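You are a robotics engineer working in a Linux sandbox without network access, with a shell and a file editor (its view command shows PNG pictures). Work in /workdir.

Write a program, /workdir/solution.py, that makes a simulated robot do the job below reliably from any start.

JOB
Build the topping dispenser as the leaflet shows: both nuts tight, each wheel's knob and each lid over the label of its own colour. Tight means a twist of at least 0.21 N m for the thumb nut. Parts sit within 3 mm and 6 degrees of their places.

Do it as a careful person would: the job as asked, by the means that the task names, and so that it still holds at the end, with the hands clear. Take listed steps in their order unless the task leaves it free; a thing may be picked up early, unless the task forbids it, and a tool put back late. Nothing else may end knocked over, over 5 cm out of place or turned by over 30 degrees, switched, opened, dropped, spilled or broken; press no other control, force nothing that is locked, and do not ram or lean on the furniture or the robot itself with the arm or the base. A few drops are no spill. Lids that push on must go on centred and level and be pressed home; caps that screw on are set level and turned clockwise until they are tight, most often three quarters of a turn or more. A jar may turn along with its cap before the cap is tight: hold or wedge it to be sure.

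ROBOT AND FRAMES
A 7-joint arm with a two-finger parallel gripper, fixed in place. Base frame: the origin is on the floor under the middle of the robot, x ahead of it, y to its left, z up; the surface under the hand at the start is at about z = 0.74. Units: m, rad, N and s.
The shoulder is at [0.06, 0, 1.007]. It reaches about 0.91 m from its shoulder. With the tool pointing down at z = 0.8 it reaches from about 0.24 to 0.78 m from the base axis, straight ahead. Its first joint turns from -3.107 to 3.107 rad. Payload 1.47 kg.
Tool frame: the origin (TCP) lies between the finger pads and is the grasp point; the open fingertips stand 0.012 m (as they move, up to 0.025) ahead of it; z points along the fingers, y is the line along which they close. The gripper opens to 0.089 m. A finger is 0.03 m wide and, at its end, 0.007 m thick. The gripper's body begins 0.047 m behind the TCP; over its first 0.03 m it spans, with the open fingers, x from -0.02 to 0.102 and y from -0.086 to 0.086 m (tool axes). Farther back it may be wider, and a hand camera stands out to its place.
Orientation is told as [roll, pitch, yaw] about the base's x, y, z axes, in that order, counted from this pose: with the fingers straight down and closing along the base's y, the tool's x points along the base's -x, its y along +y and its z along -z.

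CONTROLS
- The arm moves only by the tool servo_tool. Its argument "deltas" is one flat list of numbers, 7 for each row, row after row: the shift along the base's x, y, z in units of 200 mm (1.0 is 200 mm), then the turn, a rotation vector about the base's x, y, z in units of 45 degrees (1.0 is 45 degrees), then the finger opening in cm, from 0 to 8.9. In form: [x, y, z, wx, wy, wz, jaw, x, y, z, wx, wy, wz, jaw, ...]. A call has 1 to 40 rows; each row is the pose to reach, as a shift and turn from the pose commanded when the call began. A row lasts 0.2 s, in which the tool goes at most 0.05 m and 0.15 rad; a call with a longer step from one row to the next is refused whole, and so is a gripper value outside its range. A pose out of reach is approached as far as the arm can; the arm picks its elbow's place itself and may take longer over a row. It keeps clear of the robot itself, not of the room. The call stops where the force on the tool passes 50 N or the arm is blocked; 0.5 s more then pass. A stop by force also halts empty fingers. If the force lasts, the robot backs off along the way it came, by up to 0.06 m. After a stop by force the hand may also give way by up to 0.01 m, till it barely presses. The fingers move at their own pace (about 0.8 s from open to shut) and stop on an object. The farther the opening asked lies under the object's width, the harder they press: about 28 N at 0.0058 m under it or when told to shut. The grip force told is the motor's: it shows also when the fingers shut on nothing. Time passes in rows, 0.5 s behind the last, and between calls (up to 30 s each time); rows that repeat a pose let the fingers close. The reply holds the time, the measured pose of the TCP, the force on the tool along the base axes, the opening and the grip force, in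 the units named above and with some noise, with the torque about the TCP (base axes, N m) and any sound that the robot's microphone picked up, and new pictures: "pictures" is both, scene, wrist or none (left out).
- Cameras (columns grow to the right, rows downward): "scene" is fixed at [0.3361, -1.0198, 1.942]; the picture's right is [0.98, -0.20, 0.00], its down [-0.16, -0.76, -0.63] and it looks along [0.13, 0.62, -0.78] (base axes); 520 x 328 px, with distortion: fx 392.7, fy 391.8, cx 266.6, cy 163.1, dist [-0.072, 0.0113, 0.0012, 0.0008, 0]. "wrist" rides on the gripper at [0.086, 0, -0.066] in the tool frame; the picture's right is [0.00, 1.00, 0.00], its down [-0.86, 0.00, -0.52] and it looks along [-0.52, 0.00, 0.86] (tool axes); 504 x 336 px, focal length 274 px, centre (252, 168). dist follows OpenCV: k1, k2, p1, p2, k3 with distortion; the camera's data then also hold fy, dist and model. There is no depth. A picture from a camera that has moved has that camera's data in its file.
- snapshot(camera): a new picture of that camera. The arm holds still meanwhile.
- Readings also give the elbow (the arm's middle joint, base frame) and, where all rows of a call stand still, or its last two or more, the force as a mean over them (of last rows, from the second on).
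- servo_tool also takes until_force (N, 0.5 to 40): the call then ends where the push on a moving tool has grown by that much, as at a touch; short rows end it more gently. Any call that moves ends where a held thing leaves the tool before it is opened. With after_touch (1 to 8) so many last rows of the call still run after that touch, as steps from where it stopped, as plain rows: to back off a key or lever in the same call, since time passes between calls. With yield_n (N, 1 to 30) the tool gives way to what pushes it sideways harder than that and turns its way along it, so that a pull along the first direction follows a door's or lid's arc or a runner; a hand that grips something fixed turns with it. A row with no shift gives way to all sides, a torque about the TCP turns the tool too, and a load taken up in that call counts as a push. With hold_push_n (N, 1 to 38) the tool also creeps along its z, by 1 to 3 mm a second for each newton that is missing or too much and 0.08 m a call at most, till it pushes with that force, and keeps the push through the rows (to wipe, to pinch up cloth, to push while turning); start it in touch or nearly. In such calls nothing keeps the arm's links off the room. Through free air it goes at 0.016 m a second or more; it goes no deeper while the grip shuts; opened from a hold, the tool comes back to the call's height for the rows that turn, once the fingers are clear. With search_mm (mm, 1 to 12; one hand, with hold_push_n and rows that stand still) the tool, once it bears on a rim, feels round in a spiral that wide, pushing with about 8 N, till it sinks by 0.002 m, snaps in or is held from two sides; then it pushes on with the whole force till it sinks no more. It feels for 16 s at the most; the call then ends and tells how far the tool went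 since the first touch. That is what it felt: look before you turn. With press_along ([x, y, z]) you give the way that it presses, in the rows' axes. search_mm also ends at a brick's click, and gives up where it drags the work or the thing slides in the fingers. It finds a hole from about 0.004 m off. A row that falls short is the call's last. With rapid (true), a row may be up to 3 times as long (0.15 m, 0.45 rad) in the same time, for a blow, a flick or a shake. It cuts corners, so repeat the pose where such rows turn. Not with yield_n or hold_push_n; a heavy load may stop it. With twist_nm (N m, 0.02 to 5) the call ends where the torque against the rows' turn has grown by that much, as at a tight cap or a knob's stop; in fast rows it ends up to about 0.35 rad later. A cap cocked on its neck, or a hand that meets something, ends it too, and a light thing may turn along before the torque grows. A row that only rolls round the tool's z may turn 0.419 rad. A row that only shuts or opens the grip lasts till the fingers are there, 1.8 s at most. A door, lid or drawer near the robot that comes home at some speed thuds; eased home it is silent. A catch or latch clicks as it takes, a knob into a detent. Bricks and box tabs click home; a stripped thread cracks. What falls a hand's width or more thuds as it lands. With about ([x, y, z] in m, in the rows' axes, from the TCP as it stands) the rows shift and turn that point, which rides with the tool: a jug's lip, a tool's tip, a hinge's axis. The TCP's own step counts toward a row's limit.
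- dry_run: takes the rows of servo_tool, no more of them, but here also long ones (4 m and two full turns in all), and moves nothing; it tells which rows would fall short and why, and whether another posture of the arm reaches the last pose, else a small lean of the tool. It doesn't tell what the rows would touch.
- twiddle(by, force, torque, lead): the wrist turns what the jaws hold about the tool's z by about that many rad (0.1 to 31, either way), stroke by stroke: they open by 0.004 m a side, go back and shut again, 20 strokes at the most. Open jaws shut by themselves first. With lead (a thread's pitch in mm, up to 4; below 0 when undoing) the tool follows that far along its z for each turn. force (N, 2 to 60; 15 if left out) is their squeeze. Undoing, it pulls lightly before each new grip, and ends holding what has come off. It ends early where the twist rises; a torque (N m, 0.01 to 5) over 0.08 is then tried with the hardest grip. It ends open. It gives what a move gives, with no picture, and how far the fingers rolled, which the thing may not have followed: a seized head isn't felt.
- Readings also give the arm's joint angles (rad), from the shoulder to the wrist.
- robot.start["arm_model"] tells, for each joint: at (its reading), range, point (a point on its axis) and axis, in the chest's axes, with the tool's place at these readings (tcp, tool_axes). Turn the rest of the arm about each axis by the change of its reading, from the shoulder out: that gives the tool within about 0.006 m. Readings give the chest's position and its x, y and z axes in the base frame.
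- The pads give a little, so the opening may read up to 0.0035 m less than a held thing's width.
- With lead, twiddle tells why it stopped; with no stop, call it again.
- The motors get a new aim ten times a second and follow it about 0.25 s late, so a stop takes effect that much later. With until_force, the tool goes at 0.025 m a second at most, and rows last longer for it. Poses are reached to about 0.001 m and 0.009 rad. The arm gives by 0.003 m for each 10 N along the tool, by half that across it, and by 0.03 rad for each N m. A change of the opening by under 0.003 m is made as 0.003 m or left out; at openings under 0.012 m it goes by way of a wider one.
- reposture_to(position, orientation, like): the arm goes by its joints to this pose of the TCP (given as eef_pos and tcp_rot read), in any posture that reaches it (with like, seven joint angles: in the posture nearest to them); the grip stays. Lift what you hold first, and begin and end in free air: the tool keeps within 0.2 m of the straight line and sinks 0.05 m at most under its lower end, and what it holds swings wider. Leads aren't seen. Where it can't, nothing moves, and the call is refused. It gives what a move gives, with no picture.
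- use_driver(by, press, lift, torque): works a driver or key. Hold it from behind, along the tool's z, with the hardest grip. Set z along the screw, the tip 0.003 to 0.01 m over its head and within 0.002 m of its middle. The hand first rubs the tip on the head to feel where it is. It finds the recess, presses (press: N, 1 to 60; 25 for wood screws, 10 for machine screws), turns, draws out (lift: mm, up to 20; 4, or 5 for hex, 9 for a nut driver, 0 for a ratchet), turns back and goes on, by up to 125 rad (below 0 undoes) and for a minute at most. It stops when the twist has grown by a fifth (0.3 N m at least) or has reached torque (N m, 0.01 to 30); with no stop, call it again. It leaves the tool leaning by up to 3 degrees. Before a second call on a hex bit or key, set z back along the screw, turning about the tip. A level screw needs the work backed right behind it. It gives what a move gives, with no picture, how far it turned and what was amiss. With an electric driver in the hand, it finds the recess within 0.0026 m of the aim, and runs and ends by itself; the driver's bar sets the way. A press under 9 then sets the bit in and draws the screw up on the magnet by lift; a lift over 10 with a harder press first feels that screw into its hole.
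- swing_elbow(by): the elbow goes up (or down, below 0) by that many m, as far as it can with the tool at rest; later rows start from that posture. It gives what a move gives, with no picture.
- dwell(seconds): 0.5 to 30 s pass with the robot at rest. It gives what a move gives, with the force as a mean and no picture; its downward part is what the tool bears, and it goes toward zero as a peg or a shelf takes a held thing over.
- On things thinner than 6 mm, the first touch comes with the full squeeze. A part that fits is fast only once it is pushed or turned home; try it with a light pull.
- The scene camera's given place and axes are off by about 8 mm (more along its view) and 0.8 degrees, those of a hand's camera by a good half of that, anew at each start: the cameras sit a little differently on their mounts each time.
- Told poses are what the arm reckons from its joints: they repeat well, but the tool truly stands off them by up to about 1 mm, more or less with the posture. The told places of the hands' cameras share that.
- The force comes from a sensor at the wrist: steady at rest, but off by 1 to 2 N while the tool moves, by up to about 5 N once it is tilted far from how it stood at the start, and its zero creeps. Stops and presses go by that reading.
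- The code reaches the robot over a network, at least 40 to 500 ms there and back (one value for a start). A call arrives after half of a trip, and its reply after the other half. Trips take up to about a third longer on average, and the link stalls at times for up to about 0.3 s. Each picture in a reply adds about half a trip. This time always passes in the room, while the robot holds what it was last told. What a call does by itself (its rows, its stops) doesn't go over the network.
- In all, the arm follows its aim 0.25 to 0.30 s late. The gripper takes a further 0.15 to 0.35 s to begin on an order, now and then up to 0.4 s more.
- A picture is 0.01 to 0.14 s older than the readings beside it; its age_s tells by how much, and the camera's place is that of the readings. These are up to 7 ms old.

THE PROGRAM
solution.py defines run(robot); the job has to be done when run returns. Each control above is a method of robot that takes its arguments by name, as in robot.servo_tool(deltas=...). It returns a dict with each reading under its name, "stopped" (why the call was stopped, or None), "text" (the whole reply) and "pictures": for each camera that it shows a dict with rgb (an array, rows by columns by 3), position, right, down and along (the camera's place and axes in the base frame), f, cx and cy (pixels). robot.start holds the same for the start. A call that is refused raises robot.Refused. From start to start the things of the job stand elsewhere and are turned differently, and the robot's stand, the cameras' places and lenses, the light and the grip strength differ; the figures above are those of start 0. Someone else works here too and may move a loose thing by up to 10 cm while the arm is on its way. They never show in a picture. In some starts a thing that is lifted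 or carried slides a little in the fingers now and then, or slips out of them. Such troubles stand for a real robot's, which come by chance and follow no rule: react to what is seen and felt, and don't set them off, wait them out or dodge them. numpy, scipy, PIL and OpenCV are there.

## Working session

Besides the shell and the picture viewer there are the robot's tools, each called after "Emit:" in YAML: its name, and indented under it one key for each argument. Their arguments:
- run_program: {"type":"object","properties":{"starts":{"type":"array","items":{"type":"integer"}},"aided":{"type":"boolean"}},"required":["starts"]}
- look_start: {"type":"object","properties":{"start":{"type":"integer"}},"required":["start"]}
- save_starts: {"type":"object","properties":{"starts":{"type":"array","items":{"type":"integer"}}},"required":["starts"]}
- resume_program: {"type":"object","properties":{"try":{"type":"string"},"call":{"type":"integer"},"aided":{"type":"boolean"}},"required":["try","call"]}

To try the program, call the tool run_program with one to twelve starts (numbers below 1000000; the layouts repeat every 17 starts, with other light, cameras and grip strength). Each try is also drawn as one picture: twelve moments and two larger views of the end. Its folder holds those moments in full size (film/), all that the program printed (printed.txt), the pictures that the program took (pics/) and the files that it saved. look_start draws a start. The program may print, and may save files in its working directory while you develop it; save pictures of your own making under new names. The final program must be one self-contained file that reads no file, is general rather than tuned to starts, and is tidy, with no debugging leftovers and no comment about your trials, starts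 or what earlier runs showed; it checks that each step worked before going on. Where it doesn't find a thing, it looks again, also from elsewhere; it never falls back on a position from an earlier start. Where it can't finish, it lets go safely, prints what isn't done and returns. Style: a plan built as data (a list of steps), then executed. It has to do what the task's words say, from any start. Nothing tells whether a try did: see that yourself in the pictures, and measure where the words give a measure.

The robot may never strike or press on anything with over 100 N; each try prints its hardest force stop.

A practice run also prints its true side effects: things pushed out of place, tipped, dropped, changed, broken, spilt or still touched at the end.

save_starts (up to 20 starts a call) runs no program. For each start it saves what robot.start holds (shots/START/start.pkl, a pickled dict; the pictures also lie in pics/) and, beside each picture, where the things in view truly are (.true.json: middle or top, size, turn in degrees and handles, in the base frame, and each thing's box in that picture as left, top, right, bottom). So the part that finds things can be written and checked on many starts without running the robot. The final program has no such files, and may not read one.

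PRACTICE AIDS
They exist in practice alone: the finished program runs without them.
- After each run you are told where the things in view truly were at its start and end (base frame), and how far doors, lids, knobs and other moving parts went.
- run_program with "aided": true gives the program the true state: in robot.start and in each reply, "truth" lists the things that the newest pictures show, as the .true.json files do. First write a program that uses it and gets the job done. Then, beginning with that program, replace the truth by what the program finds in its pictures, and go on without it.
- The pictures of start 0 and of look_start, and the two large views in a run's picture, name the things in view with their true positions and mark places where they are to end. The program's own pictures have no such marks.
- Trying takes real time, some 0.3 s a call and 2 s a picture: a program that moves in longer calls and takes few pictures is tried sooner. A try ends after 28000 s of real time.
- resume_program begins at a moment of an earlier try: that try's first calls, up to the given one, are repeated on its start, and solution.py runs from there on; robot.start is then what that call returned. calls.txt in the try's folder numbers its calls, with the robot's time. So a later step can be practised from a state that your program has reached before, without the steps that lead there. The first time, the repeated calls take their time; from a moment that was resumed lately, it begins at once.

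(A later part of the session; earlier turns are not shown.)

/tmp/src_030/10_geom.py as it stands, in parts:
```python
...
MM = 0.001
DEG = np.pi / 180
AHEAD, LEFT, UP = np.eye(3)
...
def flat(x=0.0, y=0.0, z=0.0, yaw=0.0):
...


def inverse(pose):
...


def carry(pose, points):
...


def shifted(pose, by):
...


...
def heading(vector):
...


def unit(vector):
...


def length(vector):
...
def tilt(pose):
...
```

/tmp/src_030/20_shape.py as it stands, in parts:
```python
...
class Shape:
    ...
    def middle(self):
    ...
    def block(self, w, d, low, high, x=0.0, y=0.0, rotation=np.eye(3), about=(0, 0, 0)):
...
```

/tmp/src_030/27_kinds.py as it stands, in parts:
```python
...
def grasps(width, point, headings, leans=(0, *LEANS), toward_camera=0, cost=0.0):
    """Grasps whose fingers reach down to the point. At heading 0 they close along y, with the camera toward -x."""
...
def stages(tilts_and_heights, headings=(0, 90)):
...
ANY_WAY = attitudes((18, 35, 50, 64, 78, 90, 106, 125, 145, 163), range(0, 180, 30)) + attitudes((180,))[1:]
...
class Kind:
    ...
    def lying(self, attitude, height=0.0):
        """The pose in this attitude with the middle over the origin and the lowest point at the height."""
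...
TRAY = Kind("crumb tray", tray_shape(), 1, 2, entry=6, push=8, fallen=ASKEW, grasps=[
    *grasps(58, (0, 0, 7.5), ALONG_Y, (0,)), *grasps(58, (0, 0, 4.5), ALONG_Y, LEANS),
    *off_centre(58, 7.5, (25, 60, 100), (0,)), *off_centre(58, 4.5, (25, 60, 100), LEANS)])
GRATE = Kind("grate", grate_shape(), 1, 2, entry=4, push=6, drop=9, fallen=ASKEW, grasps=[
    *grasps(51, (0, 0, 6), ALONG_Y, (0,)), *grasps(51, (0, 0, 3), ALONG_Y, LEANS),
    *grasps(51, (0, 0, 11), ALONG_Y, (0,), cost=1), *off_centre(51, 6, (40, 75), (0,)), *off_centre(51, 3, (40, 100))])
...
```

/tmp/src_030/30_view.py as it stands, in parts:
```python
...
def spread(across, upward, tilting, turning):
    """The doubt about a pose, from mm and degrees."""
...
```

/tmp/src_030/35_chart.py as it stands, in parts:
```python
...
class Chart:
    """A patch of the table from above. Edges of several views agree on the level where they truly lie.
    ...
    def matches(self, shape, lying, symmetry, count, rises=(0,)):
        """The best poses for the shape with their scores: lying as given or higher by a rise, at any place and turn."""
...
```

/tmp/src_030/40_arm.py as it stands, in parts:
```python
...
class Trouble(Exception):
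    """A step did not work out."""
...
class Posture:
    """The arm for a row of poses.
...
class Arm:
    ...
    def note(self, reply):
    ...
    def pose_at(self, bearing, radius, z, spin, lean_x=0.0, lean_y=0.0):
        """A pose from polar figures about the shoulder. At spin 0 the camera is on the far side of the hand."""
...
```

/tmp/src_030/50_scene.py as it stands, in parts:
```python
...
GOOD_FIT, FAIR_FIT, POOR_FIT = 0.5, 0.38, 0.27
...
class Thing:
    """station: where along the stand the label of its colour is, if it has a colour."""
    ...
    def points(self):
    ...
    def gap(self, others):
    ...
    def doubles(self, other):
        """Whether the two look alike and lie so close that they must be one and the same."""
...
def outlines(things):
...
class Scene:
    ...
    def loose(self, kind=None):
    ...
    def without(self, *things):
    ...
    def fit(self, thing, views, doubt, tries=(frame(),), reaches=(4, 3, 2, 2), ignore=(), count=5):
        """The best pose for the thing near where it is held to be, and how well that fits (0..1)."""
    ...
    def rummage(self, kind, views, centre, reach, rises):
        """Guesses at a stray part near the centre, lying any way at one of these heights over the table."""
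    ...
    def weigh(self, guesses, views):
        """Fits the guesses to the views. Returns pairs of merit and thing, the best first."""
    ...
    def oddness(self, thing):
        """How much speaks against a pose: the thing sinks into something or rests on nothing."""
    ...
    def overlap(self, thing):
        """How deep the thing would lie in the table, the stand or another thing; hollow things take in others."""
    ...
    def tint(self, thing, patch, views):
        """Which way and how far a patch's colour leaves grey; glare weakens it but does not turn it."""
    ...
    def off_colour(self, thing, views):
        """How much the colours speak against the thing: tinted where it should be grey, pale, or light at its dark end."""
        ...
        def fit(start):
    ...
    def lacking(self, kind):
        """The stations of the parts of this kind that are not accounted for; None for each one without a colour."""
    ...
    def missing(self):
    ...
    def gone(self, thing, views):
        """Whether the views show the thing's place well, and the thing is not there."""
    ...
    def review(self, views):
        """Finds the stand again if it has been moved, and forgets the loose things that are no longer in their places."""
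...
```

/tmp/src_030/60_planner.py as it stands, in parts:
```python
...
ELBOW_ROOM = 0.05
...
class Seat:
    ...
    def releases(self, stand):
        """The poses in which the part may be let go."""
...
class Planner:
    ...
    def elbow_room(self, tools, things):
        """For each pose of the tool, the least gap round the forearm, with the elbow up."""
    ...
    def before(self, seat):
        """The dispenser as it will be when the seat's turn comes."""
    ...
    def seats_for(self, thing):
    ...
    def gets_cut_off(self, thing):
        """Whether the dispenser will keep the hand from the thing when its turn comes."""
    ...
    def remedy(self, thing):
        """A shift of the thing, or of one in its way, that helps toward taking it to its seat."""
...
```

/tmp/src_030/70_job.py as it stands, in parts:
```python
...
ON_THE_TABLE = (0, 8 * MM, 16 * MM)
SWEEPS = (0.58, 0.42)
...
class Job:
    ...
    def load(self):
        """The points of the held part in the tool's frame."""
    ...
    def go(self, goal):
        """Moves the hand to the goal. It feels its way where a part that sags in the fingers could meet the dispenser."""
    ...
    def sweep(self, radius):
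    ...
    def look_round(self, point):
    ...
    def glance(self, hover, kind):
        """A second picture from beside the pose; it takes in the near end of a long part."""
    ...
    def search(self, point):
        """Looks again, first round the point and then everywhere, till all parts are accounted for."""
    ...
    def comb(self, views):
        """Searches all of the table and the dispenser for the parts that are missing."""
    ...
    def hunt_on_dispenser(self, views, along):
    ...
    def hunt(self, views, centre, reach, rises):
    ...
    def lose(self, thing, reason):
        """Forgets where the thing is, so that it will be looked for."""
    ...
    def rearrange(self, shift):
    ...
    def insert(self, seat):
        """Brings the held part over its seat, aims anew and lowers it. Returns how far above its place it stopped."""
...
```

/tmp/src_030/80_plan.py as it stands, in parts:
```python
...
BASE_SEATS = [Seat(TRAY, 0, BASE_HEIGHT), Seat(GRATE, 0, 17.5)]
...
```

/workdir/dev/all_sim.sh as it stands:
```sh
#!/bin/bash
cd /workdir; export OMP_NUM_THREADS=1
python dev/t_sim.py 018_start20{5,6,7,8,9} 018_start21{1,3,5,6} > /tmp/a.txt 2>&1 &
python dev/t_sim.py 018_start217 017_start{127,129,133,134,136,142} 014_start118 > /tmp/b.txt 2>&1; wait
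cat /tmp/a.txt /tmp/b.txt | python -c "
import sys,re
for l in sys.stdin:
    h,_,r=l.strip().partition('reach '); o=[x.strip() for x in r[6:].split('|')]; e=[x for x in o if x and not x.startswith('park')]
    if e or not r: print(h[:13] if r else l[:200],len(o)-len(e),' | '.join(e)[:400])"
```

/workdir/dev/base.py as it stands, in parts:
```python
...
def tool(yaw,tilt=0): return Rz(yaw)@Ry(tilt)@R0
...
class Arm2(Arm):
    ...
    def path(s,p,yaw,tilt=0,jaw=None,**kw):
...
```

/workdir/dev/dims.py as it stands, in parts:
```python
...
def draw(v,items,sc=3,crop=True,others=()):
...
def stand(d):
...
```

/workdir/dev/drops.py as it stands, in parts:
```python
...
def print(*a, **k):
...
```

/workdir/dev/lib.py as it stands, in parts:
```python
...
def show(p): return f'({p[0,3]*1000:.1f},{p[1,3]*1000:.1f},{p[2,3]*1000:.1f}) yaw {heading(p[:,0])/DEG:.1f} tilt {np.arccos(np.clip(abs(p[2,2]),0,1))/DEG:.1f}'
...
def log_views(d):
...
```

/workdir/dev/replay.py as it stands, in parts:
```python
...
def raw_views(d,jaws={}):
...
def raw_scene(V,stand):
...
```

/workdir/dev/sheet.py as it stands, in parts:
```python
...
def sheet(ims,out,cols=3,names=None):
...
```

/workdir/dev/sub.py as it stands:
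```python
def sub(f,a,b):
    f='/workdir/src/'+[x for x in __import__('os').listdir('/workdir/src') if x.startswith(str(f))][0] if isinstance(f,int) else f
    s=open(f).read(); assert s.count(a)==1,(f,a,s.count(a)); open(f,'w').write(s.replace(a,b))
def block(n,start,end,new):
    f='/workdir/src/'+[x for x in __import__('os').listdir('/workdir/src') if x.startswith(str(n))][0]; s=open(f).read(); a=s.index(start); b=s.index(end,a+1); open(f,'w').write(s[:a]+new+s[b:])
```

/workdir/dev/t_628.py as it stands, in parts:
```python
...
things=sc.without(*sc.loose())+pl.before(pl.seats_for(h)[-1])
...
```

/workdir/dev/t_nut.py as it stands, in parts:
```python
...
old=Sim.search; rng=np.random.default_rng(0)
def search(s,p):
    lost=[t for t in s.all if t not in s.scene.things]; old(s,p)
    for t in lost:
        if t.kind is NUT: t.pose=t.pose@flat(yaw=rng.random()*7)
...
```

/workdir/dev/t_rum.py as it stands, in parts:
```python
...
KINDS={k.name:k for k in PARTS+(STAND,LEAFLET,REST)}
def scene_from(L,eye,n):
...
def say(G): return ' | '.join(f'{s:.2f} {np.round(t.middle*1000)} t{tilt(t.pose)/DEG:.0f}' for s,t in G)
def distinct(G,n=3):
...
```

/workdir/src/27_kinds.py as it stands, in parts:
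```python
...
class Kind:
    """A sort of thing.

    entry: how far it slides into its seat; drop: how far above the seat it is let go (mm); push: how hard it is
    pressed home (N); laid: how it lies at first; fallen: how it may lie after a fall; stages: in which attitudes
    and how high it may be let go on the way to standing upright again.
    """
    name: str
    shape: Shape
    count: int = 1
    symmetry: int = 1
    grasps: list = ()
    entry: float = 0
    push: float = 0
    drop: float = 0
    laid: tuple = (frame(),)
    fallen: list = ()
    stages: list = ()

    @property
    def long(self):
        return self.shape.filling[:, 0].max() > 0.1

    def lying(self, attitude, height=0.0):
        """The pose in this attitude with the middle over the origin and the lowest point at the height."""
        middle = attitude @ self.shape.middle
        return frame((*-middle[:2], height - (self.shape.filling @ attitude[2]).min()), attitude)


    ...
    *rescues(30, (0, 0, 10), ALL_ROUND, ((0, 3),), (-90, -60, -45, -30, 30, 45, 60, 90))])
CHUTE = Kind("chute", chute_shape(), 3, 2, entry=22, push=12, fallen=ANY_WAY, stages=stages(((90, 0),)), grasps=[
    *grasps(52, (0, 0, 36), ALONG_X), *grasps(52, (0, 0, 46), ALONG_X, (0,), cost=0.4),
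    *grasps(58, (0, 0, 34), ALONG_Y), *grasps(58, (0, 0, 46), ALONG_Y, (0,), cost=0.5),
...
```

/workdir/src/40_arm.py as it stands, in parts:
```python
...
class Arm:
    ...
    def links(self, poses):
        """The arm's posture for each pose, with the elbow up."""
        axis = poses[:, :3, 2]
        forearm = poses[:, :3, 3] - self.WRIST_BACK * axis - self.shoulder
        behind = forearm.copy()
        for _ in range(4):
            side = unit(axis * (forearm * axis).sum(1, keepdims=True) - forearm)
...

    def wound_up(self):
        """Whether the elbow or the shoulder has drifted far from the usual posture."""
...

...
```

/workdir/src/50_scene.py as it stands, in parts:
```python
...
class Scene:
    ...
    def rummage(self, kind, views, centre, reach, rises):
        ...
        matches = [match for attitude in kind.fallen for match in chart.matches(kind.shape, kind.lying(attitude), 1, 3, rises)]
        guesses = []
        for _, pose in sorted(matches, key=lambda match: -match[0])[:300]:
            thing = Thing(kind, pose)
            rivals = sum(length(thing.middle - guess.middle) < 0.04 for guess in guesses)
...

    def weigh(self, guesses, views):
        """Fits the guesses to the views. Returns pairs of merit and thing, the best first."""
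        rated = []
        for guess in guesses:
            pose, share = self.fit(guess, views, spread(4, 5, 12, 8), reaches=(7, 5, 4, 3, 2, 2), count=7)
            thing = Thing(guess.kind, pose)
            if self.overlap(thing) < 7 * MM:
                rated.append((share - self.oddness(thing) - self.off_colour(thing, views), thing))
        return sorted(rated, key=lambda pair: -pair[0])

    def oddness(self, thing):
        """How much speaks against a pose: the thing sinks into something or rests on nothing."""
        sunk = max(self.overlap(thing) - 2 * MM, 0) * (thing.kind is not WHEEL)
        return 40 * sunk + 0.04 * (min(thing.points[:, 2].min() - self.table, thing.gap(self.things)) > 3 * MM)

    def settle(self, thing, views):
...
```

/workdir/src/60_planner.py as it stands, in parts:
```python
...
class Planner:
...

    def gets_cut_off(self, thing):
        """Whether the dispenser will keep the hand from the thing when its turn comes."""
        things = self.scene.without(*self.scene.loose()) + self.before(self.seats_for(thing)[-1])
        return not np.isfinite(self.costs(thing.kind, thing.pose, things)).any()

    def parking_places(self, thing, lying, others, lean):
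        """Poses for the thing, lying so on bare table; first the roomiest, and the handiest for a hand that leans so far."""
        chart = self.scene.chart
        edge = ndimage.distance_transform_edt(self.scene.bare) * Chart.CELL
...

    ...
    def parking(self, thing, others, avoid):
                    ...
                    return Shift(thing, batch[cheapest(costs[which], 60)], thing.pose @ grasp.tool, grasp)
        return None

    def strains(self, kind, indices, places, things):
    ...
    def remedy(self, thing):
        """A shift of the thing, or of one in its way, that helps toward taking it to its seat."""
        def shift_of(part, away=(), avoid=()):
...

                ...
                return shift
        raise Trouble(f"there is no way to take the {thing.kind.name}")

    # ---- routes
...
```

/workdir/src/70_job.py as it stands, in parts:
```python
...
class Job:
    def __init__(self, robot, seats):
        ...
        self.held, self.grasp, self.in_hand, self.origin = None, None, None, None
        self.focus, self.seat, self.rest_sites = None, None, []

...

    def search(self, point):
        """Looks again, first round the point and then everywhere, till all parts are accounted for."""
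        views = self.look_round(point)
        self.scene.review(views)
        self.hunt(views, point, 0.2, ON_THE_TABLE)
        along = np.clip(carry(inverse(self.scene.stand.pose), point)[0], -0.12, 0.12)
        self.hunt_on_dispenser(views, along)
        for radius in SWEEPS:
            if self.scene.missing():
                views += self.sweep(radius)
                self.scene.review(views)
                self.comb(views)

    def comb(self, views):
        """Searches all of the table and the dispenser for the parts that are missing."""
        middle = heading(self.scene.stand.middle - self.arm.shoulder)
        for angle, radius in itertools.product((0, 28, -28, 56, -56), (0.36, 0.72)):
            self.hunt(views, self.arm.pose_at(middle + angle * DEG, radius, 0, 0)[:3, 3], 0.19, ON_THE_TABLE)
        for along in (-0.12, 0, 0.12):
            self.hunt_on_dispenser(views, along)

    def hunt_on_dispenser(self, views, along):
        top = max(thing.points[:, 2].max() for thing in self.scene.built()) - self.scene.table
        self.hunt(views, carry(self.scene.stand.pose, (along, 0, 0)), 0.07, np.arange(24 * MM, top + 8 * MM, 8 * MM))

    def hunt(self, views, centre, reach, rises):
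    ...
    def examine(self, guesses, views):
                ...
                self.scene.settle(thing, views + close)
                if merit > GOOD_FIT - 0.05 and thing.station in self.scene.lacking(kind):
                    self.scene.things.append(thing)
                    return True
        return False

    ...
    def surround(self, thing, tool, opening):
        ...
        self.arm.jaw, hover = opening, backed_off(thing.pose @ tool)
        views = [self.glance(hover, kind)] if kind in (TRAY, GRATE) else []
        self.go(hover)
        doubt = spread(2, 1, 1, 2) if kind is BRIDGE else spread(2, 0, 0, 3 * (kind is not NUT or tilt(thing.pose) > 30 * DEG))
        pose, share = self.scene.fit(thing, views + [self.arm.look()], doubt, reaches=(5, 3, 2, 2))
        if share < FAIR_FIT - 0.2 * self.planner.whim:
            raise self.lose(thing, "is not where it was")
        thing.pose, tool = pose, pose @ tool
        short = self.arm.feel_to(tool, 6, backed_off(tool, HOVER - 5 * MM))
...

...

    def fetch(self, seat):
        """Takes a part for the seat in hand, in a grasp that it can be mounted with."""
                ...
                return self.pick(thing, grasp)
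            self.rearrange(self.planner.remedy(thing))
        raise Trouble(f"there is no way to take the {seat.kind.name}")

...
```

View /workdir/runs/030_start613/film.png

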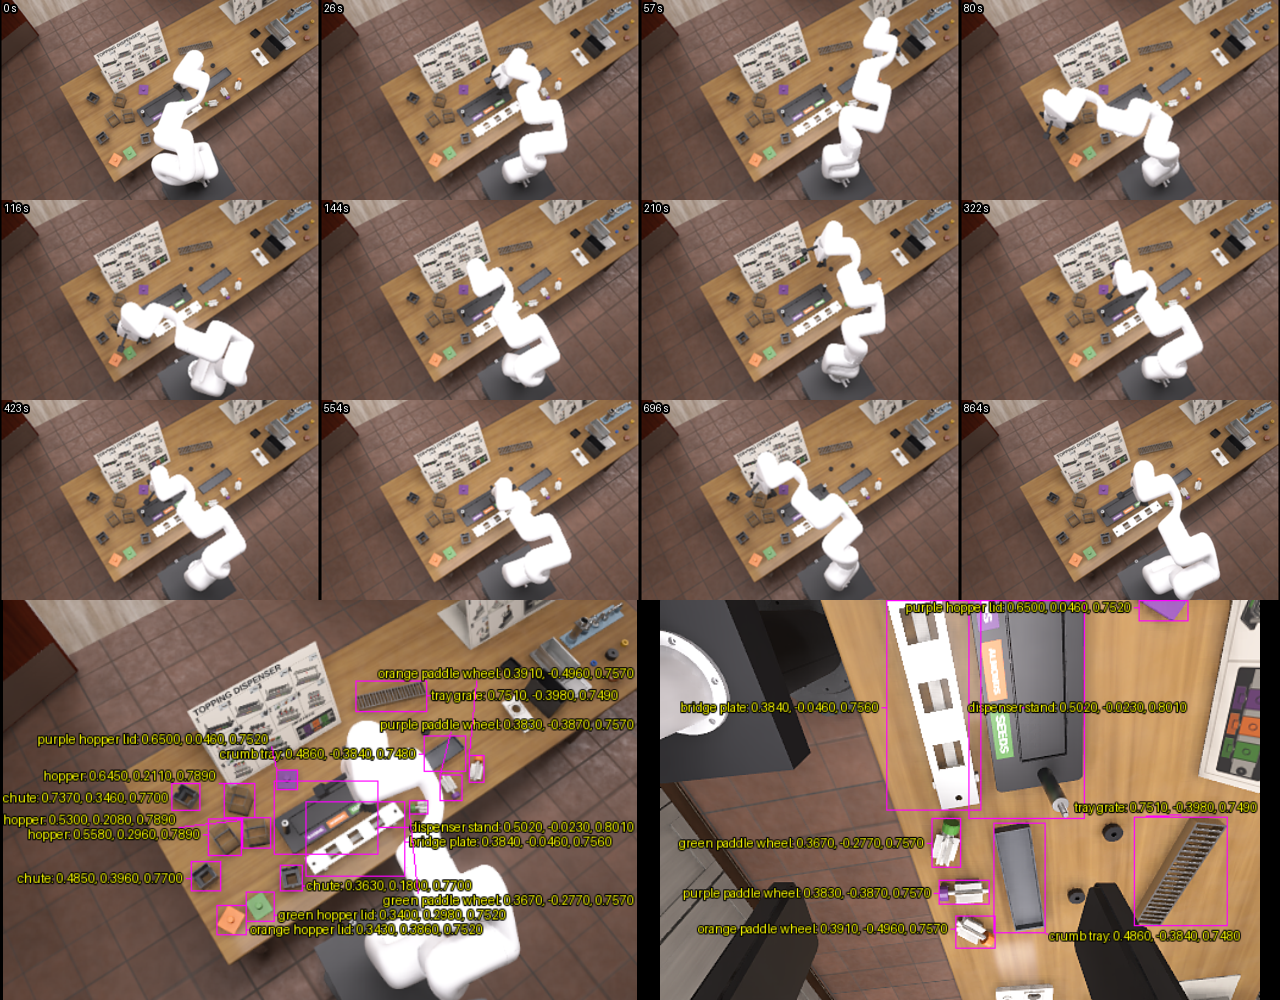

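```bash
cd /workdir && cat > dev/t_613.py <<'EOF'
import sys; sys.path.insert(0,'/workdir/dev')
from replay import *
V=raw_views('030_start613'); sc=raw_scene(V,flat(.502,-.023,.74,-86*DEG))
sc.things=[Thing(KINDS[a],b,c,d) for a,b,c,d in pickle.load(open('/tmp/613.pkl','rb'))]; sc.stand=sc.things[0]
tray=sc.loose(TRAY)[0]; print(tray.middle); sc.things.remove(tray)
print([(t.kind.name,t.middle.round(3).tolist()) for t in sc.things])
print([(v.n,v.tool[:3,3].round(2).tolist()) for v in V if 95<v.n<160])
W=[v for v in V if 112<=v.n<=129]
true=Thing(TRAY,flat(.486,-.384,sc.table,-83*DEG))
print('true',say(sc.weigh([true],W)),'overlap',sc.overlap(true),'off',sc.off_colour(true,W),sc.tint(true,'grey',W), 'fit',sc.fit(true,W,spread(2,0,0,3))[1])
print('gone',[t.kind.name for t in sc.loose() if sc.gone(t,W)])
for p in ((.47,-.4,.8),):
    G=sc.rummage(TRAY,W,np.array(p),.2,ON_THE_TABLE); print(len(G),[g.middle.round(2).tolist() for g in G[:8]])
    print(say(distinct(sc.weigh(G,W),6)))
EOF
OMP_NUM_THREADS=1 python dev/t_613.py
```

```text
[ 0.487 -0.381  0.748]
[('stand', [0.501, -0.023, 0.801]), ('leaflet', [0.852, 0.019, 0.846]), ('bridge plate', [0.382, -0.047, 0.755]), ('grate', [0.753, -0.395, 0.749]), ('hopper', [0.556, 0.296, 0.789]), ('hopper', [0.529, 0.207, 0.789]), ('hopper', [0.643, 0.212, 0.789]), ('chute', [0.363, 0.178, 0.77]), ('chute', [0.734, 0.347, 0.77]), ('chute', [0.484, 0.396, 0.77]), ('lid', [0.339, 0.296, 0.753]), ('lid', [0.342, 0.385, 0.753]), ('lid', [0.649, 0.048, 0.753]), ('paddle wheel', [0.392, -0.495, 0.757]), ('paddle wheel', [0.382, -0.387, 0.757]), ('paddle wheel', [0.365, -0.277, 0.757]), ('thumb nut', [0.632, -0.288, 0.748]), ('thumb nut', [0.584, -0.426, 0.748])]
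[(99, [0.44, -0.44, 0.87]), (101, [0.49, -0.38, 0.84]), (112, [0.28, -0.53, 1.05]), (114, [0.4, -0.53, 1.05]), (117, [0.39, -0.39, 1.05]), (119, [0.51, -0.36, 1.05]), (123, [0.61, -0.15, 1.05]), (125, [0.63, -0.27, 1.05]), (127, [0.49, -0.28, 1.05]), (129, [0.47, -0.4, 1.05]), (132, [0.22, -0.64, 0.99]), (134, [0.18, -0.62, 0.99]), (136, [0.19, -0.66, 0.99]), (139, [0.2, -0.62, 0.99]), (141, [0.21, -0.61, 1.0]), (144, [0.18, -0.62, 1.0]), (146, [0.17, -0.56, 0.99]), (148, [0.22, -0.59, 1.0]), (151, [0.51, -0.01, 0.98]), (153, [0.47, -0.04, 0.97]), (155, [0.53, -0.05, 0.98]), (157, [0.53, -0.02, 0.98])]
true  overlap 1.3730350190144236e-10 off 0.0 [-0.022 -0.001  0.023] fit 0.6598594324703317
gone []
50 [[0.2, -0.6, 0.81], [0.2, -0.6, 0.79], [0.2, -0.6, 0.79], [0.2, -0.6, 0.79], [0.19, -0.53, 0.79], [0.19, -0.53, 0.78], [0.2, -0.6, 0.81], [0.2, -0.58, 0.81]]
0.46 [ 205. -656.  793.] t12 | 0.38 [ 199. -604.  805.] t18 | 0.38 [ 204. -655.  775.] t17 | 0.38 [ 199. -604.  799.] t16 | 0.37 [ 191. -526.  808.] t18 | 0.34 [ 202. -656.  797.] t13
```

```bash
cd /workdir && cat >> dev/t_613.py <<'EOF'
pose,share=sc.fit(true,W,spread(4,5,12,8),reaches=(7,5,4,3,2,2),count=7); t=Thing(TRAY,pose); print(show(pose),share,sc.overlap(t),[(o.kind.name,round(t.gap([o]),3),round(o.gap([t]),3),t.doubles(o)) for o in sc.things if t.gap([o])<.05])
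c=np.array((.47,-.4,.8)); reach=.2+.126; chart=Chart(W,c-reach,c+reach,sc.table,sc.things)
M=[(m[0],m[1]) for att in TRAY.fallen for m in chart.matches(TRAY.shape,TRAY.lying(att),1,3,ON_THE_TABLE)]
M.sort(key=lambda m:-m[0]); print(len(M))
for i,(s,p) in enumerate(M):
    if i<5 or length(p[:2,3]-true.middle[:2])<.03 and tilt(p)<.12: print(i,round(float(s),2),show(p),round(sc.overlap(Thing(TRAY,p)),3))
sheet([draw(v,outlines([t]),2,False) for v in W[1:7]],'v/a.png',3)
EOF
OMP_NUM_THREADS=1 python dev/t_613.py | tail -n +8 | head -40
```

```text
(485.0,-383.6,734.4) yaw -82.6 tilt 0.7 0.6270434026520839 0.007146106218110071 [('paddle wheel', np.float64(0.041), np.float64(0.041), False), ('paddle wheel', np.float64(0.031), np.float64(0.031), False), ('thumb nut', np.float64(0.049), np.float64(0.049), False)]
171
0 0.3 (200.3,-600.8,800.7) yaw 95.5 tilt 22.0 -0.016
1 0.29 (200.3,-603.3,792.7) yaw 95.5 tilt 22.0 -0.008
2 0.29 (197.1,-601.2,800.7) yaw 96.5 tilt 22.0 -0.016
3 0.29 (190.2,-531.2,792.7) yaw -84.5 tilt 22.0 -0.008
4 0.29 (197.8,-575.8,800.7) yaw 95.5 tilt 22.0 -0.016
31 0.24 (484.0,-383.5,740.0) yaw -84.2 tilt 0.0 0.0
89 0.18 (487.3,-383.4,743.0) yaw -83.6 tilt 6.0 0.0
165 0.14 (481.5,-358.5,740.0) yaw 98.2 tilt 0.0 0.0
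```

```bash
cd /workdir && cat src/30_view.py | sed -n 60,182p; grep -n "def tray_shape" -A14 src/25_parts.py; grep -n "def stand_shape" -A22 src/25_parts.py
```

```text
        columns, rows = np.round(self.project(points[self.sees(points, others)])).astype(int).T
        return self.rgb[rows, columns].astype(float)

    def sample(self, picture, points):
        """The picture's values where a table of points shows; 0 outside it."""
        return cv2.remap(picture, np.float32(np.clip(self.project(points), -9, 9999)), None, cv2.INTER_NEAREST)

    @cached_property
    def open_sight(self):
        """A picture that is 1 where the room shows and 0 where the hand does."""
        columns, rows = np.meshgrid(*(np.arange(1.5, count, 4) for count in self.size))
        seen = self.sees(self.pose[:3, 3] + 0.5 * self.rays(np.c_[columns.ravel(), rows.ravel()]))
        return cv2.resize(seen.reshape(rows.shape).astype(np.uint8), tuple(self.size), interpolation=cv2.INTER_NEAREST)

    def steepness(self, points):
        """1 for points that are seen from above, down to 0 for those seen from the side."""
        return np.clip(2.5 * unit(self.pose[:3, 3] - points)[..., 2] - 1.2, 0, 1)

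    @cached_property
    def trust(self):
        """How much each pixel counts in a search."""
        columns, rows = np.meshgrid(*(np.arange(count) for count in self.size))
        steep = self.steepness(self.pose[:3, 3] + self.rays(np.c_[columns.ravel(), rows.ravel()]))
        return np.float32(steep.reshape(rows.shape) * self.open_sight)

    @cached_property
    def edges(self):
        """All edge pixels, with their tangents and how clear they are (0..1)."""
        gx, gy = self.slopes
        xx, xy, yy = (gx * gx).sum(2), (gx * gy).sum(2), (gy * gy).sum(2)
        angle, strength = np.arctan2(2 * xy, xx - yy) / 2, np.sqrt(np.hypot(xx - yy, 2 * xy))
        dx, dy = ((16 * strength * wave(angle)).astype(np.int16) for wave in (np.cos, np.sin))
        at = np.nonzero(cv2.Canny(dx, dy, 40, 60, L2gradient=True) * self.open_sight)
        return np.c_[at[1], at[0]], np.c_[-np.sin(angle[at]), np.cos(angle[at])], clearness(strength[at])

    def edge_strength(self, pixels, normals, offsets):
        """How sharply the colour changes across each spot, at the given offsets along its normal."""
        tangents = normals[:, ::-1] * [1, -1]
        spots = pixels[:, None] + offsets[:, None] * normals[:, None]
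        spots = np.vstack([spots + k * tangents[:, None] for k in (-1.3, 0, 1.3)]).astype(np.float32)
        gx, gy = (cv2.remap(slope, spots, None, cv2.INTER_CUBIC).reshape(3, len(pixels), -1, 3).mean(0)
                  for slope in self.slopes)
        nx, ny = normals.T[:, :, None, None]
        across = np.linalg.norm(gx * nx + gy * ny, axis=-1)
        return np.maximum(across - 0.7 * np.linalg.norm(gy * nx - gx * ny, axis=-1), 0)


def clearness(strength):
    return strength ** 2 / (strength ** 2 + 25)


class Trace:
    """The edges of one shape that one view should show, and the edge strength round them."""
    STEP = 0.5

    def __init__(self, view, shape, in_camera, others, reach):
        self.view = view
        eye = inverse(in_camera)[:3, 3]
        points, tangents, weights = shape.edge_spots(eye)
        keep = view.sees(carry(view.pose @ in_camera, points), others)
        keep[keep] = ~shape.hides(eye, points[keep])
        self.points, self.weights = points[keep], weights[keep]
        self.pixels = view.pixels(carry(in_camera, self.points))
        along = view.pixels(carry(in_camera, self.points + tangents[keep] * MM)) - self.pixels
        self.weights = self.weights * np.minimum(np.linalg.norm(along, axis=1) * 1.5, 1)
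        self.normals = unit(along)[:, ::-1] * [1, -1]
        self.offsets = np.arange(-reach - 1, reach + 1.01, self.STEP)
        self.strength = (view.edge_strength(self.pixels, self.normals, self.offsets) if keep.any()
                         else np.zeros((0, len(self.offsets))))

    def moved(self, in_camera):
        return ((self.view.pixels(carry(in_camera, self.points)) - self.pixels) * self.normals).sum(1)

    def nearest_edges(self, width):
        """For each spot: the offset of the edge that it most likely is, and how clear that edge is (0..1)."""
        left, mid, right = self.strength[:, :-2], self.strength[:, 1:-1], self.strength[:, 2:]
        clear = clearness(mid) * ((mid >= left) & (mid > right))
        best = (clear * mid ** 0.25 * np.exp(-0.5 * (self.offsets[1:-1] / width) ** 2)).argmax(1)
        a, b, c, clear = (each[np.arange(len(best)), best] for each in (left, mid, right, clear))
        return self.offsets[best + 1] + self.STEP * np.clip((c - a) / (2 * (2 * b - a - c) + 1e-6), -1, 1), clear


def fit_edges(items, place, doubt, reaches=(4, 3, 2, 2), start=None):
    """Fits parameters so that modelled edges meet those in the pictures.

    items: (view, shape, others); place(x) gives each item's pose in its camera; doubt: the spread
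    expected of each parameter. Returns x and the share of the edges that were met.
    """
    doubt = np.asarray(doubt, float)
    x = np.zeros(len(doubt)) if start is None else np.array(start, float)
    share = 0.0
    for reach in reaches:
        traces = [Trace(view, shape, pose, others, reach) for (view, shape, others), pose in zip(items, place(x))]
        weights = np.concatenate([trace.weights for trace in traces])
        if len(weights) < 8:
            return x, 0.0
        offsets, clear = np.hstack([trace.nearest_edges(0.6 * reach) for trace in traces])
        slopes = np.array([np.concatenate([trace.moved(pose) for trace, pose in zip(traces, place(x + step))])
                           for step in np.diag(doubt * 1e-3)]).T * 1e3
        step = np.zeros(len(x))
        for width in np.linspace(reach, max(reach / 4, 0.5), 4):
            trust = 0.3 * weights * clear / (1 + ((offsets - slopes @ step) / width) ** 2) ** 2
            normal = slopes.T @ (slopes * trust[:, None]) + np.eye(len(x))
            step = np.linalg.solve(normal, slopes.T @ (trust * offsets) - x / doubt)
        x = x + step * doubt
        share = np.average(clear * np.exp(-0.5 * ((offsets - slopes @ step) / 0.8) ** 2), weights=weights + 1e-9)
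    return x, share


def refine(shape, pose, views, others, doubt, reaches=(4, 3, 2, 2)):
    """The pose nearby at which the shape best meets the views, and the share of its edges that it meets there."""
    pivot, backs = carry(pose, shape.middle), [inverse(view.pose) for view in views]
    if not views:
        return pose, 0.0
    step, share = fit_edges([(view, shape, others) for view in views], lambda x: backs @ nudged(pose, x, pivot), doubt, reaches)
    return nudged(pose, step, pivot), share


def spread(across, upward, tilting, turning):
    """The doubt about a pose, from mm and degrees."""
    return np.array([across * MM, across * MM, upward * MM, tilting * DEG, tilting * DEG, turning * DEG]) + 1e-6


22:def tray_shape():
23-    shape = Shape().walls(242, 58, 2, 0, 16).block(242, 58, 0, 3).bulk(242, 58, 0, 16)
24-    shape.tone("grey", range(-100, 101, 40), (-15, 15), 2)
25-    shape.rectangle(242, 58, 16, corner=4).rectangle(239, 54.3, 16, corner=3, weight=0.5)
26-    return shape.rectangle(242, 58, 0, corner=4, weight=0.5).rectangle(237, 52, 3.5, corner=3, weight=0.5)
27-
28-
29-def grate_shape():
30-    shape = Shape().block(235, 51, 0, 18).bulk(235, 51, 0, 18)
31-    for x, half in itertools.product((np.arange(20) - 9.5) * 11.05, (-1.5, 1.5)):
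32-        shape.line((x + half, -8, 18), (x + half, 8, 18), 0.4)
33-    for x in (-117.5, -114.5, 114.5, 117.5):
34-        shape.line((x, -20, 18), (x, 20, 18))
35-    shape.rectangle(235, 51, 18, corner=3).rectangle(229, 45, 18, weight=0.5)
36-    return shape.rectangle(235, 51, 0, corner=3, weight=0.3)
10:def stand_shape():
11-    shape = Shape().rectangle(336, 124, 14, corner=9).block(336, 124, 0, 14).bulk(336, 124, 0, 14)
12-    shape.rectangle(244, 60, 17, y=MIDLINE, weight=0.1).tone("grey", (-160, -125, 125, 160), (-45, 50), 14)
13-    for x in STATIONS:
14-        shape.rectangle(68, 24, 14.2, x=x, y=-44).tone(x, (x - 31, x - 10, x + 10, x + 31), (-53, -35), 14.2)
15-    for x in POSTS:
16-        shape.rod((x, MIDLINE, 17), (x, MIDLINE, 100), 10).circle((x, MIDLINE, 100), 10, weight=0.5)
17-        shape.rod((x, MIDLINE, 100), (x, MIDLINE, 121), 4, weight=0.5)
18-        shape.bulk(20, 20, 14, 100, x, MIDLINE).bulk(8, 8, 100, 122, x, MIDLINE)
19-    return shape
20-
21-
22-def tray_shape():
23-    shape = Shape().walls(242, 58, 2, 0, 16).block(242, 58, 0, 3).bulk(242, 58, 0, 16)
24-    shape.tone("grey", range(-100, 101, 40), (-15, 15), 2)
25-    shape.rectangle(242, 58, 16, corner=4).rectangle(239, 54.3, 16, corner=3, weight=0.5)
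26-    return shape.rectangle(242, 58, 0, corner=4, weight=0.5).rectangle(237, 52, 3.5, corner=3, weight=0.5)
27-
28-
29-def grate_shape():
30-    shape = Shape().block(235, 51, 0, 18).bulk(235, 51, 0, 18)
31-    for x, half in itertools.product((np.arange(20) - 9.5) * 11.05, (-1.5, 1.5)):
32-        shape.line((x + half, -8, 18), (x + half, 8, 18), 0.4)
```

```bash
cd /workdir && cat > dev/t_ghost.py <<'EOF'
"""merit of a ghost part in its empty seat vs the real one, from the views before / after mounting"""
import sys; sys.path.insert(0,'/workdir/dev')
from replay import *
V=raw_views('030_start613'); sc=raw_scene(V,flat(.502,-.023,.74,-86*DEG))
W=[v for v in V if 112<=v.n<=129 or 151<=v.n<=157]
g=Thing(TRAY,BASE_SEATS[0].releases(sc.stand)[0]); G=[g]+sc.rummage(TRAY,W[-4:],g.middle,.03,np.add(ON_THE_TABLE,.006))
print('613',say(sc.weigh([g],W)),'||',say(distinct(sc.weigh(G,W),3)))
for d in sorted(glob.glob('runs/026_*'))[:8]:
    d=d[5:]; L,eye,V=log_views(d); n=[l['n'] for l in L if l['name']=='state'][0]; sc=scene_from(L,eye,n); sc.things=sc.without(*sc.loose(TRAY))
    W=[v for v in V if v.n<n][:8]; g=Thing(TRAY,BASE_SEATS[0].releases(sc.stand)[0]); G=[g]+sc.rummage(TRAY,W[1:7],g.middle,.03,np.add(ON_THE_TABLE,.006))[:10]
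    n2=[l['n'] for l in L if l['name']=='state' and sum(t[3] for t in l['things'])==2][0]; R=[v for v in V if v.n<=n2][-2:]
    print(d,say(sc.weigh(G,W)[:1]),'real',say(sc.weigh([g],R)))
EOF
OMP_NUM_THREADS=1 python dev/t_ghost.py; grep -c ok /tmp/fall_before.txt; grep FAIL /tmp/fall_before.txt
```

```text
613  || 0.49 [509. -26. 760.] t1 | 0.43 [509. -30. 764.] t11 | 0.42 [386. -25. 761.] t3
026_start400  real 0.77 [578. 133. 761.] t1
026_start401  real 0.90 [ 506. -227.  762.] t0
026_start402  real 0.85 [563. -63. 761.] t1
026_start403  real 0.89 [395. 290. 762.] t0
026_start404  real 0.90 [ 347. -389.  762.] t0
026_start405  real 0.87 [587. -50. 762.] t1
026_start406  real 0.85 [484.  22. 763.] t0
026_start407  real 0.90 [594.  48. 762.] t0
44
```

```bash
cd /workdir && python - <<'EOF'
import glob,re,collections
D=collections.defaultdict(list)
for f in sorted(glob.glob('runs/0[12][0-9]_*/note.txt')):
    if int(f[5:8])<17: continue
    L=open(f).read().split('\n')
    for i,l in enumerate(L):
        if 'FOUND' in l:
            w=[x for x in L[max(i-4,0):i] if 'weigh' in x][-1]; m=re.search(r'weigh ([a-z ]+) \d+ ([\d.]+) .*? t(\d+)',w)
            D[m[1]].append(f'{m[2][1:]}t{m[3]}')
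for k,v in D.items(): print(k,' '.join(sorted(v)))
EOF
grep -c ok /tmp/fall_before.txt; grep FAIL /tmp/fall_before.txt
```

```text
grate .70t2 .81t1 .84t0 .85t0 .85t0 .86t1 .87t0 .87t0 .88t1 .91t0
chute .58t82 .59t83 .64t87 .65t90 .69t92 .70t94 .71t89 .71t90 .73t90 .75t0 .75t90 .77t89 .77t90 .80t0
crumb tray .66t1 .67t0 .71t0 .71t1 .72t1 .76t0
thumb nut .71t89 .76t179 .76t90 .77t179 .77t180 .77t3 .77t3 .78t5 .79t4 .79t5 .80t3 .83t3 .83t5
hopper .47t0 .49t0 .52t90 .53t90 .54t90 .54t90 .54t90 .54t90 .55t0 .55t90 .55t90 .55t90 .56t0 .57t90 .61t0 .63t0 .64t0 .66t0
lid .68t2 .70t2 .76t1 .79t2
bridge plate .82t0 .82t15 .82t15
paddle wheel .70t2 .70t3 .70t5 .71t3 .71t3 .71t4 .72t1 .72t2 .72t3 .72t3 .73t2 .73t2 .73t3 .73t3 .73t4 .74t4 .74t4 .75t3 .75t3
46
```

```bash
cd /workdir && sleep 60; cat /tmp/fall_before.txt | wc -l; grep FAIL /tmp/fall_before.txt; python - <<'EOF'
import sys; sys.path.insert(0,'dev')
from sub import *
# --- arm model: no posture where the wrist could flip
block(40,"        behind = forearm.copy()\n","    def wound_up",'''        behind, bend = forearm.copy(), np.inf
        for _ in range(4):
            side = unit(axis * (forearm * axis).sum(1, keepdims=True) - forearm)
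            wrist = behind + self.WRIST_SIDE * side
            stretch = np.linalg.norm(wrist, axis=1, keepdims=True)
            out = wrist / stretch
            above = unit(UP - out * out[:, 2:])
            slope = np.arccos(np.clip((stretch ** 2 + self.FOREARM ** 2 - self.UPPER_ARM ** 2)
                                      / (2 * stretch * self.FOREARM), -1, 1))
            forearm = out * np.cos(slope + self.FOREARM_BEND) - above * np.sin(slope + self.FOREARM_BEND)
            across = np.cross(out, above)
            askew = np.abs((axis * across).sum(1))
            bend = np.minimum(bend, (axis * np.cross(forearm, across)).sum(1) + 0.6 * askew)
        elbow = wrist - self.FOREARM * (out * np.cos(slope) - above * np.sin(slope))
        return Posture(wrist + self.shoulder, elbow + self.shoulder, stretch[:, 0], bend, askew,
                       spin=np.arctan2((side * poses[:, :3, 1]).sum(1), -(side * poses[:, :3, 0]).sum(1)))

''')
block(60,"    def gets_cut_off","    def parking_places",'''    def gets_cut_off(self, thing):
        """Whether the dispenser will keep the hand from the thing, or crowd the forearm, when its turn comes."""
        dispenser = self.before(self.seats_for(thing)[-1])
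        costs = self.costs(thing.kind, thing.pose, self.scene.without(*self.scene.loose()) + dispenser)
        tools = thing.pose @ np.array([grasp.tool for grasp in thing.kind.grasps])
        return not (np.isfinite(costs) & (self.elbow_room(tools, dispenser) > ELBOW_ROOM)).any()

''')
# --- search
sub(50,'''        guesses = []
        for _, pose in sorted(matches, key=lambda match: -match[0])[:300]:
''','''        standing, guesses = chart.matches(kind.shape, kind.lying(np.eye(3)), kind.symmetry, 5, rises[:1]), []
        for _, pose in standing + sorted(matches, key=lambda match: -match[0])[:300]:
''')
sub(50,'''            thing = Thing(guess.kind, pose)
            if self.overlap(thing) < 7 * MM:
''','''            thing = Thing(guess.kind, pose)
            sunk = self.table - thing.points[:, 2].min()
            if sunk > 2 * MM:
                thing.pose, share = self.fit(Thing(thing.kind, shifted(pose, sunk * UP)), views, spread(3, 0, 2, 4), count=7)
            if self.overlap(thing) < 7 * MM:
''')
EOF
grep -n "def wheel_shape" -A22 src/25_parts.py; grep -n "filling" src/20_shape.py; grep -n "def bulk" -A14 src/20_shape.py
```

```text
52
80:def wheel_shape():
81-    shape = Shape().bulk(26, 16, 4, 30, y=-35).bulk(38, 48, 0, 34, y=9).bulk(8, 86, 13, 21)
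82-    shape.rod((0, -42, 17), (0, -27, 17), 13).circle((0, -41.5, 17), 13, LEFT).circle((0, -27, 17), 13, LEFT)
83-    shape.circle((0, -43, 17), 11.5, LEFT, weight=0.45)
84-    shape.rod((0, -27, 17), (0, -14.6, 17), 4).rod((0, 32.7, 17), (0, 43, 17), 4).circle((0, 43, 17), 3.7, LEFT)
85-    shape.rod((0, -14.6, 17), (0, 32.7, 17), 6.5, weight=0)
86-    for angle in np.arange(6) * 60 * DEG:
87-        out, hub = np.array([np.cos(angle), 0, np.sin(angle)]), 17 * UP
88-        shape.line(hub + 19 * out - 13.6 * LEFT, hub + 19 * out + 31.7 * LEFT, 0.6)
89-        shape.block(18, 47.3, 16.5, 17.5, x=9, y=9, rotation=turn(angle * LEFT), about=hub)
90-        for y in (-14.6, 32.7):
91-            shape.line(hub + 8 * out + y * LEFT, hub + 18 * out + y * LEFT)
92-    return shape.tone("colour", (-5, 0, 5), (-37, -32), 30)
93-
94-
95-def hopper_shape():
96-    shape = Shape().walls(59, 65, 2.5, 0, 12).walls(59, 65, 6.2, 9, 11).bulk(59, 65, 0, 98)
97-    shape.rectangle(59, 65, 98, corner=4).rectangle(54, 60, 98, corner=2, weight=0.6).uprights(58, 64, 14, 96, 0.5)
98-    for name, z in (("dark", 6), ("clear", 92)):
99-        shape.tone(name, (-29, 29), (-20, 0, 20), z).tone(name, (-18, 0, 18), (-32, 32), z)
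100-    return shape.rectangle(59, 65, 0, corner=4).rectangle(59, 65, 12, corner=4).rectangle(46.5, 52.5, 11, corner=2)
101-
102-
15:    def filling(self):
22:        return (self.filling.min(0) + self.filling.max(0)) / 2
10:    def bulk(self, w, d, low, high, x=0.0, y=0.0):
11-        self.boxes.append(np.array([[x, y, (low + high) / 2], [w / 2, d / 2, (high - low) / 2]]) * MM)
12-        return self
13-
14-    @cached_property
15-    def filling(self):
16-        """A grid of points through the boxes, corners included."""
17-        return np.vstack([centre + list(itertools.product(*(np.linspace(-h, h, 3 + int(h / 0.013)) for h in half)))
18-                          for centre, half in self.boxes])
19-
20-    @cached_property
21-    def middle(self):
22-        return (self.filling.min(0) + self.filling.max(0)) / 2
23-
24-    def tone(self, name, xs, ys, z):
```

```bash
cd /workdir && python - <<'EOF'
import sys; sys.path.insert(0,'dev')
from sub import *
block(50,"    def weigh(","    def oddness",'''    def weigh(self, guesses, views):
        """Fits the guesses to the views, if need be anew on top of the table. Returns pairs of merit and thing, the best first."""
        fits = []
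        for guess in guesses:
            pose, share = self.fit(guess, views, spread(4, 5, 12, 8), reaches=(7, 5, 4, 3, 2, 2), count=7)
            fits.append((share, Thing(guess.kind, pose)))
            sunk = self.table - carry(pose, guess.kind.shape.filling)[:, 2].min()
            if sunk > 2 * MM:
                pose, share = self.fit(Thing(guess.kind, shifted(pose, sunk * UP)), views, spread(3, 0, 2, 4), count=7)
                fits.append((share, Thing(guess.kind, pose)))
        rated = [(share - self.oddness(thing) - self.off_colour(thing, views), thing)
                 for share, thing in fits if self.overlap(thing) < 7 * MM]
        return sorted(rated, key=lambda pair: -pair[0])

''')
sub(50,'''"""Fits the guesses to the views, if need be anew on top of the table. Returns pairs of merit and thing, the best first."""''',
'''"""Fits the guesses to the views, anew if they sink into the table. Returns pairs of merit and thing, the best first."""''')
sub(27,'''    and how high it may be let go on the way to standing upright again.
''','''    and how high it may be let go on the way to standing upright again; sure: how good a fit puts a find beyond doubt.
''')
sub(27,'''    stages: list = ()
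''','''    stages: list = ()
    sure: float = 0.6
''')
sub(27,'fallen=ANY_WAY, stages=stages(((90, 0),)), grasps=[\n    *grasps(52','fallen=ANY_WAY, stages=stages(((90, 0),)), sure=0.53, grasps=[\n    *grasps(52')
sub(27,'fallen=ANY_WAY, stages=stages(((90, 0),)), grasps=[\n    *grasps(65','fallen=ANY_WAY, stages=stages(((90, 0),)), sure=0.46, grasps=[\n    *grasps(65')
sub(70,"self.focus, self.seat, self.rest_sites = None, None, []","self.focus, self.seat, self.rest_sites, self.doubtful = None, None, [], []")
block(70,"    def search(","    def comb",'''    def search(self, point):
        """Looks again, first round the point and then everywhere, till all parts are accounted for."""
        views, self.doubtful = self.look_round(point), []
        self.scene.review(views)
        self.hunt(views, point, 0.2, ON_THE_TABLE)
        along = np.clip(carry(inverse(self.scene.stand.pose), point)[0], -0.12, 0.12)
        self.hunt_on_dispenser(views, along)
        for radius in SWEEPS:
            if self.scene.missing():
                views += self.sweep(radius)
                self.scene.review(views)
                self.comb(views)

''')
block(70,"    def comb(","    def hunt_on_dispenser",'''    def comb(self, views):
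        """Searches all of the table and the dispenser for the missing parts. Failing a sure find, the best doubtful one counts."""
        middle = heading(self.scene.stand.middle - self.arm.shoulder)
        for angle, radius in itertools.product((0, 28, -28, 56, -56), (0.36, 0.72)):
            self.hunt(views, self.arm.pose_at(middle + angle * DEG, radius, 0, 0)[:3, 3], 0.19, ON_THE_TABLE)
        for along in (-0.12, 0, 0.12):
            self.hunt_on_dispenser(views, along)
        for _, thing in sorted(self.doubtful, key=lambda pair: -pair[0]):
            if thing.station in self.scene.lacking(thing.kind) and self.scene.overlap(thing) < 7 * MM:
                self.scene.things.append(thing)

''')
sub(70,'"""Searches all of the table and the dispenser for the missing parts. Failing a sure find, the best doubtful one counts."""','"""Searches the whole table and the dispenser for missing parts. Failing a sure find, the best doubtful one counts."""')
sub(70,'''                if merit > GOOD_FIT - 0.05 and thing.station in self.scene.lacking(kind):
                    self.scene.things.append(thing)
                    return True
''','''                if merit > kind.sure and thing.station in self.scene.lacking(kind):
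                    self.scene.things.append(thing)
                    return True
                if merit > GOOD_FIT - 0.07:
                    self.doubtful.append((merit, thing))
''')
EOF
awk 'length>130' src/*.py; sed -i '/^pose,share=sc.fit(true/,$d' dev/t_613.py; export OMP_NUM_THREADS=1; python dev/t_613.py | tail -4 & python dev/t_628.py; wait
```

```text
true 0.55 [ 485. -384.  750.] t1 overlap 1.3730350190144236e-10 off 0.0 [-0.022 -0.001  0.023] fit 0.6598594324703317
gone []
50 [[0.49, -0.38, 0.75], [0.48, -0.32, 0.75], [0.48, -0.36, 0.75], [0.26, -0.6, 0.75], [0.49, -0.41, 0.75], [0.2, -0.6, 0.81], [0.2, -0.6, 0.79], [0.2, -0.6, 0.79]]
0.55 [ 485. -384.  750.] t1 | 0.51 [ 486. -389.  749.] t1 | 0.46 [ 205. -656.  793.] t12 | 0.42 [ 483. -364.  748.] t1 | 0.38 [ 199. -604.  805.] t18 | 0.38 [ 204. -655.  775.] t17
```

```bash
cd /workdir && python - <<'EOF'
import sys; sys.path.insert(0,'dev')
from sub import *
block(70,"    def comb(","    def hunt_on_dispenser",'''    def make_do(self):
        """Takes the best of the doubtful finds for the parts that are still missing."""
        for _, thing in sorted(self.doubtful, key=lambda pair: -pair[0]):
            if thing.station in self.scene.lacking(thing.kind) and self.scene.overlap(thing) < 7 * MM:
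                self.scene.things.append(thing)
        self.doubtful = []

    def comb(self, views):
        """Searches all of the table and the dispenser for the parts that are missing."""
        middle = heading(self.scene.stand.middle - self.arm.shoulder)
        for angle, radius in itertools.product((0, 28, -28, 56, -56), (0.36, 0.72)):
            self.hunt(views, self.arm.pose_at(middle + angle * DEG, radius, 0, 0)[:3, 3], 0.19, ON_THE_TABLE)
        for along in (-0.12, 0, 0.12):
            self.hunt_on_dispenser(views, along)

''')
sub(70,"        views, self.doubtful = self.look_round(point), []\n","        views = self.look_round(point)\n")
sub(70,"                self.comb(views)\n\n","                self.comb(views)\n        self.make_do()\n\n")
sub(70,"        self.comb(views)\n        self.rest_sites","        self.comb(views)\n        self.make_do()\n        self.rest_sites")
sub(60,'''        """A shift of the thing, or of one in its way, that helps toward taking it to its seat."""''','''        """A shift of the thing, or of one in its way, that helps toward taking it to its seat; None if there is none."""''')
sub(60,'''        raise Trouble(f"there is no way to take the {thing.kind.name}")
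''','''        return None
''')
sub(70,'''    def fetch(self, seat):''','''    def make_handy(self, thing):
        shift = self.planner.remedy(thing)
        if not shift:
            raise self.lose(thing, "cannot be taken as it lies")
        self.rearrange(shift)

    def fetch(self, seat):''')
sub(70,'''            self.rearrange(self.planner.remedy(thing))
        raise''','''            self.make_handy(thing)
        raise''')
sub(70,'''                self.rearrange(self.planner.remedy(thing))
''','''                self.make_handy(thing)
''')
sub(70,'''        views = [self.glance(hover, kind)] if kind in (TRAY, GRATE) else []
        self.go(hover)
''','''        views = [self.glance(hover, kind)] if kind in (TRAY, GRATE) else []
        try:
            self.go(hover)
        except Trouble:
            self.planner.balked.append(thing.pose @ tool)
            raise
''')
EOF
awk 'length>130' src/*.py; time dev/all_sim.sh; cat /tmp/a.txt /tmp/b.txt | awk '{n=gsub(/early/,""); m=gsub(/park/,""); print $1,n,m}' | tr '\n' ';'
```

```text
018_start205  3 DRAG grate r0.80>0.70 lean20
017_start129  5 DRAG chute r0.82>0.77 lean30
017_start136  3 FORE 68 14/14 lean28 side2 dev85>77 None | FORE 98 1/10 lean28 side-0 dev84>84 lid
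017_start142  2 FORE 101 1/15 lean0 side-0 dev99>99 lid
018_start205 1 3;018_start206 0 2;018_start207 1 3;018_start208 2 3;018_start209 1 2;018_start211 2 4;018_start213 0 4;018_start215 0 4;018_start216 0 3;018_start217 1 2;017_start127 0 1;017_start129 2 5;017_start133 2 5;017_start134 0 1;017_start136 1 3;017_start142 1 2;014_start118 1 2;
real	4m37.739s
user	8m17.470s
sys	0m0.456s
```

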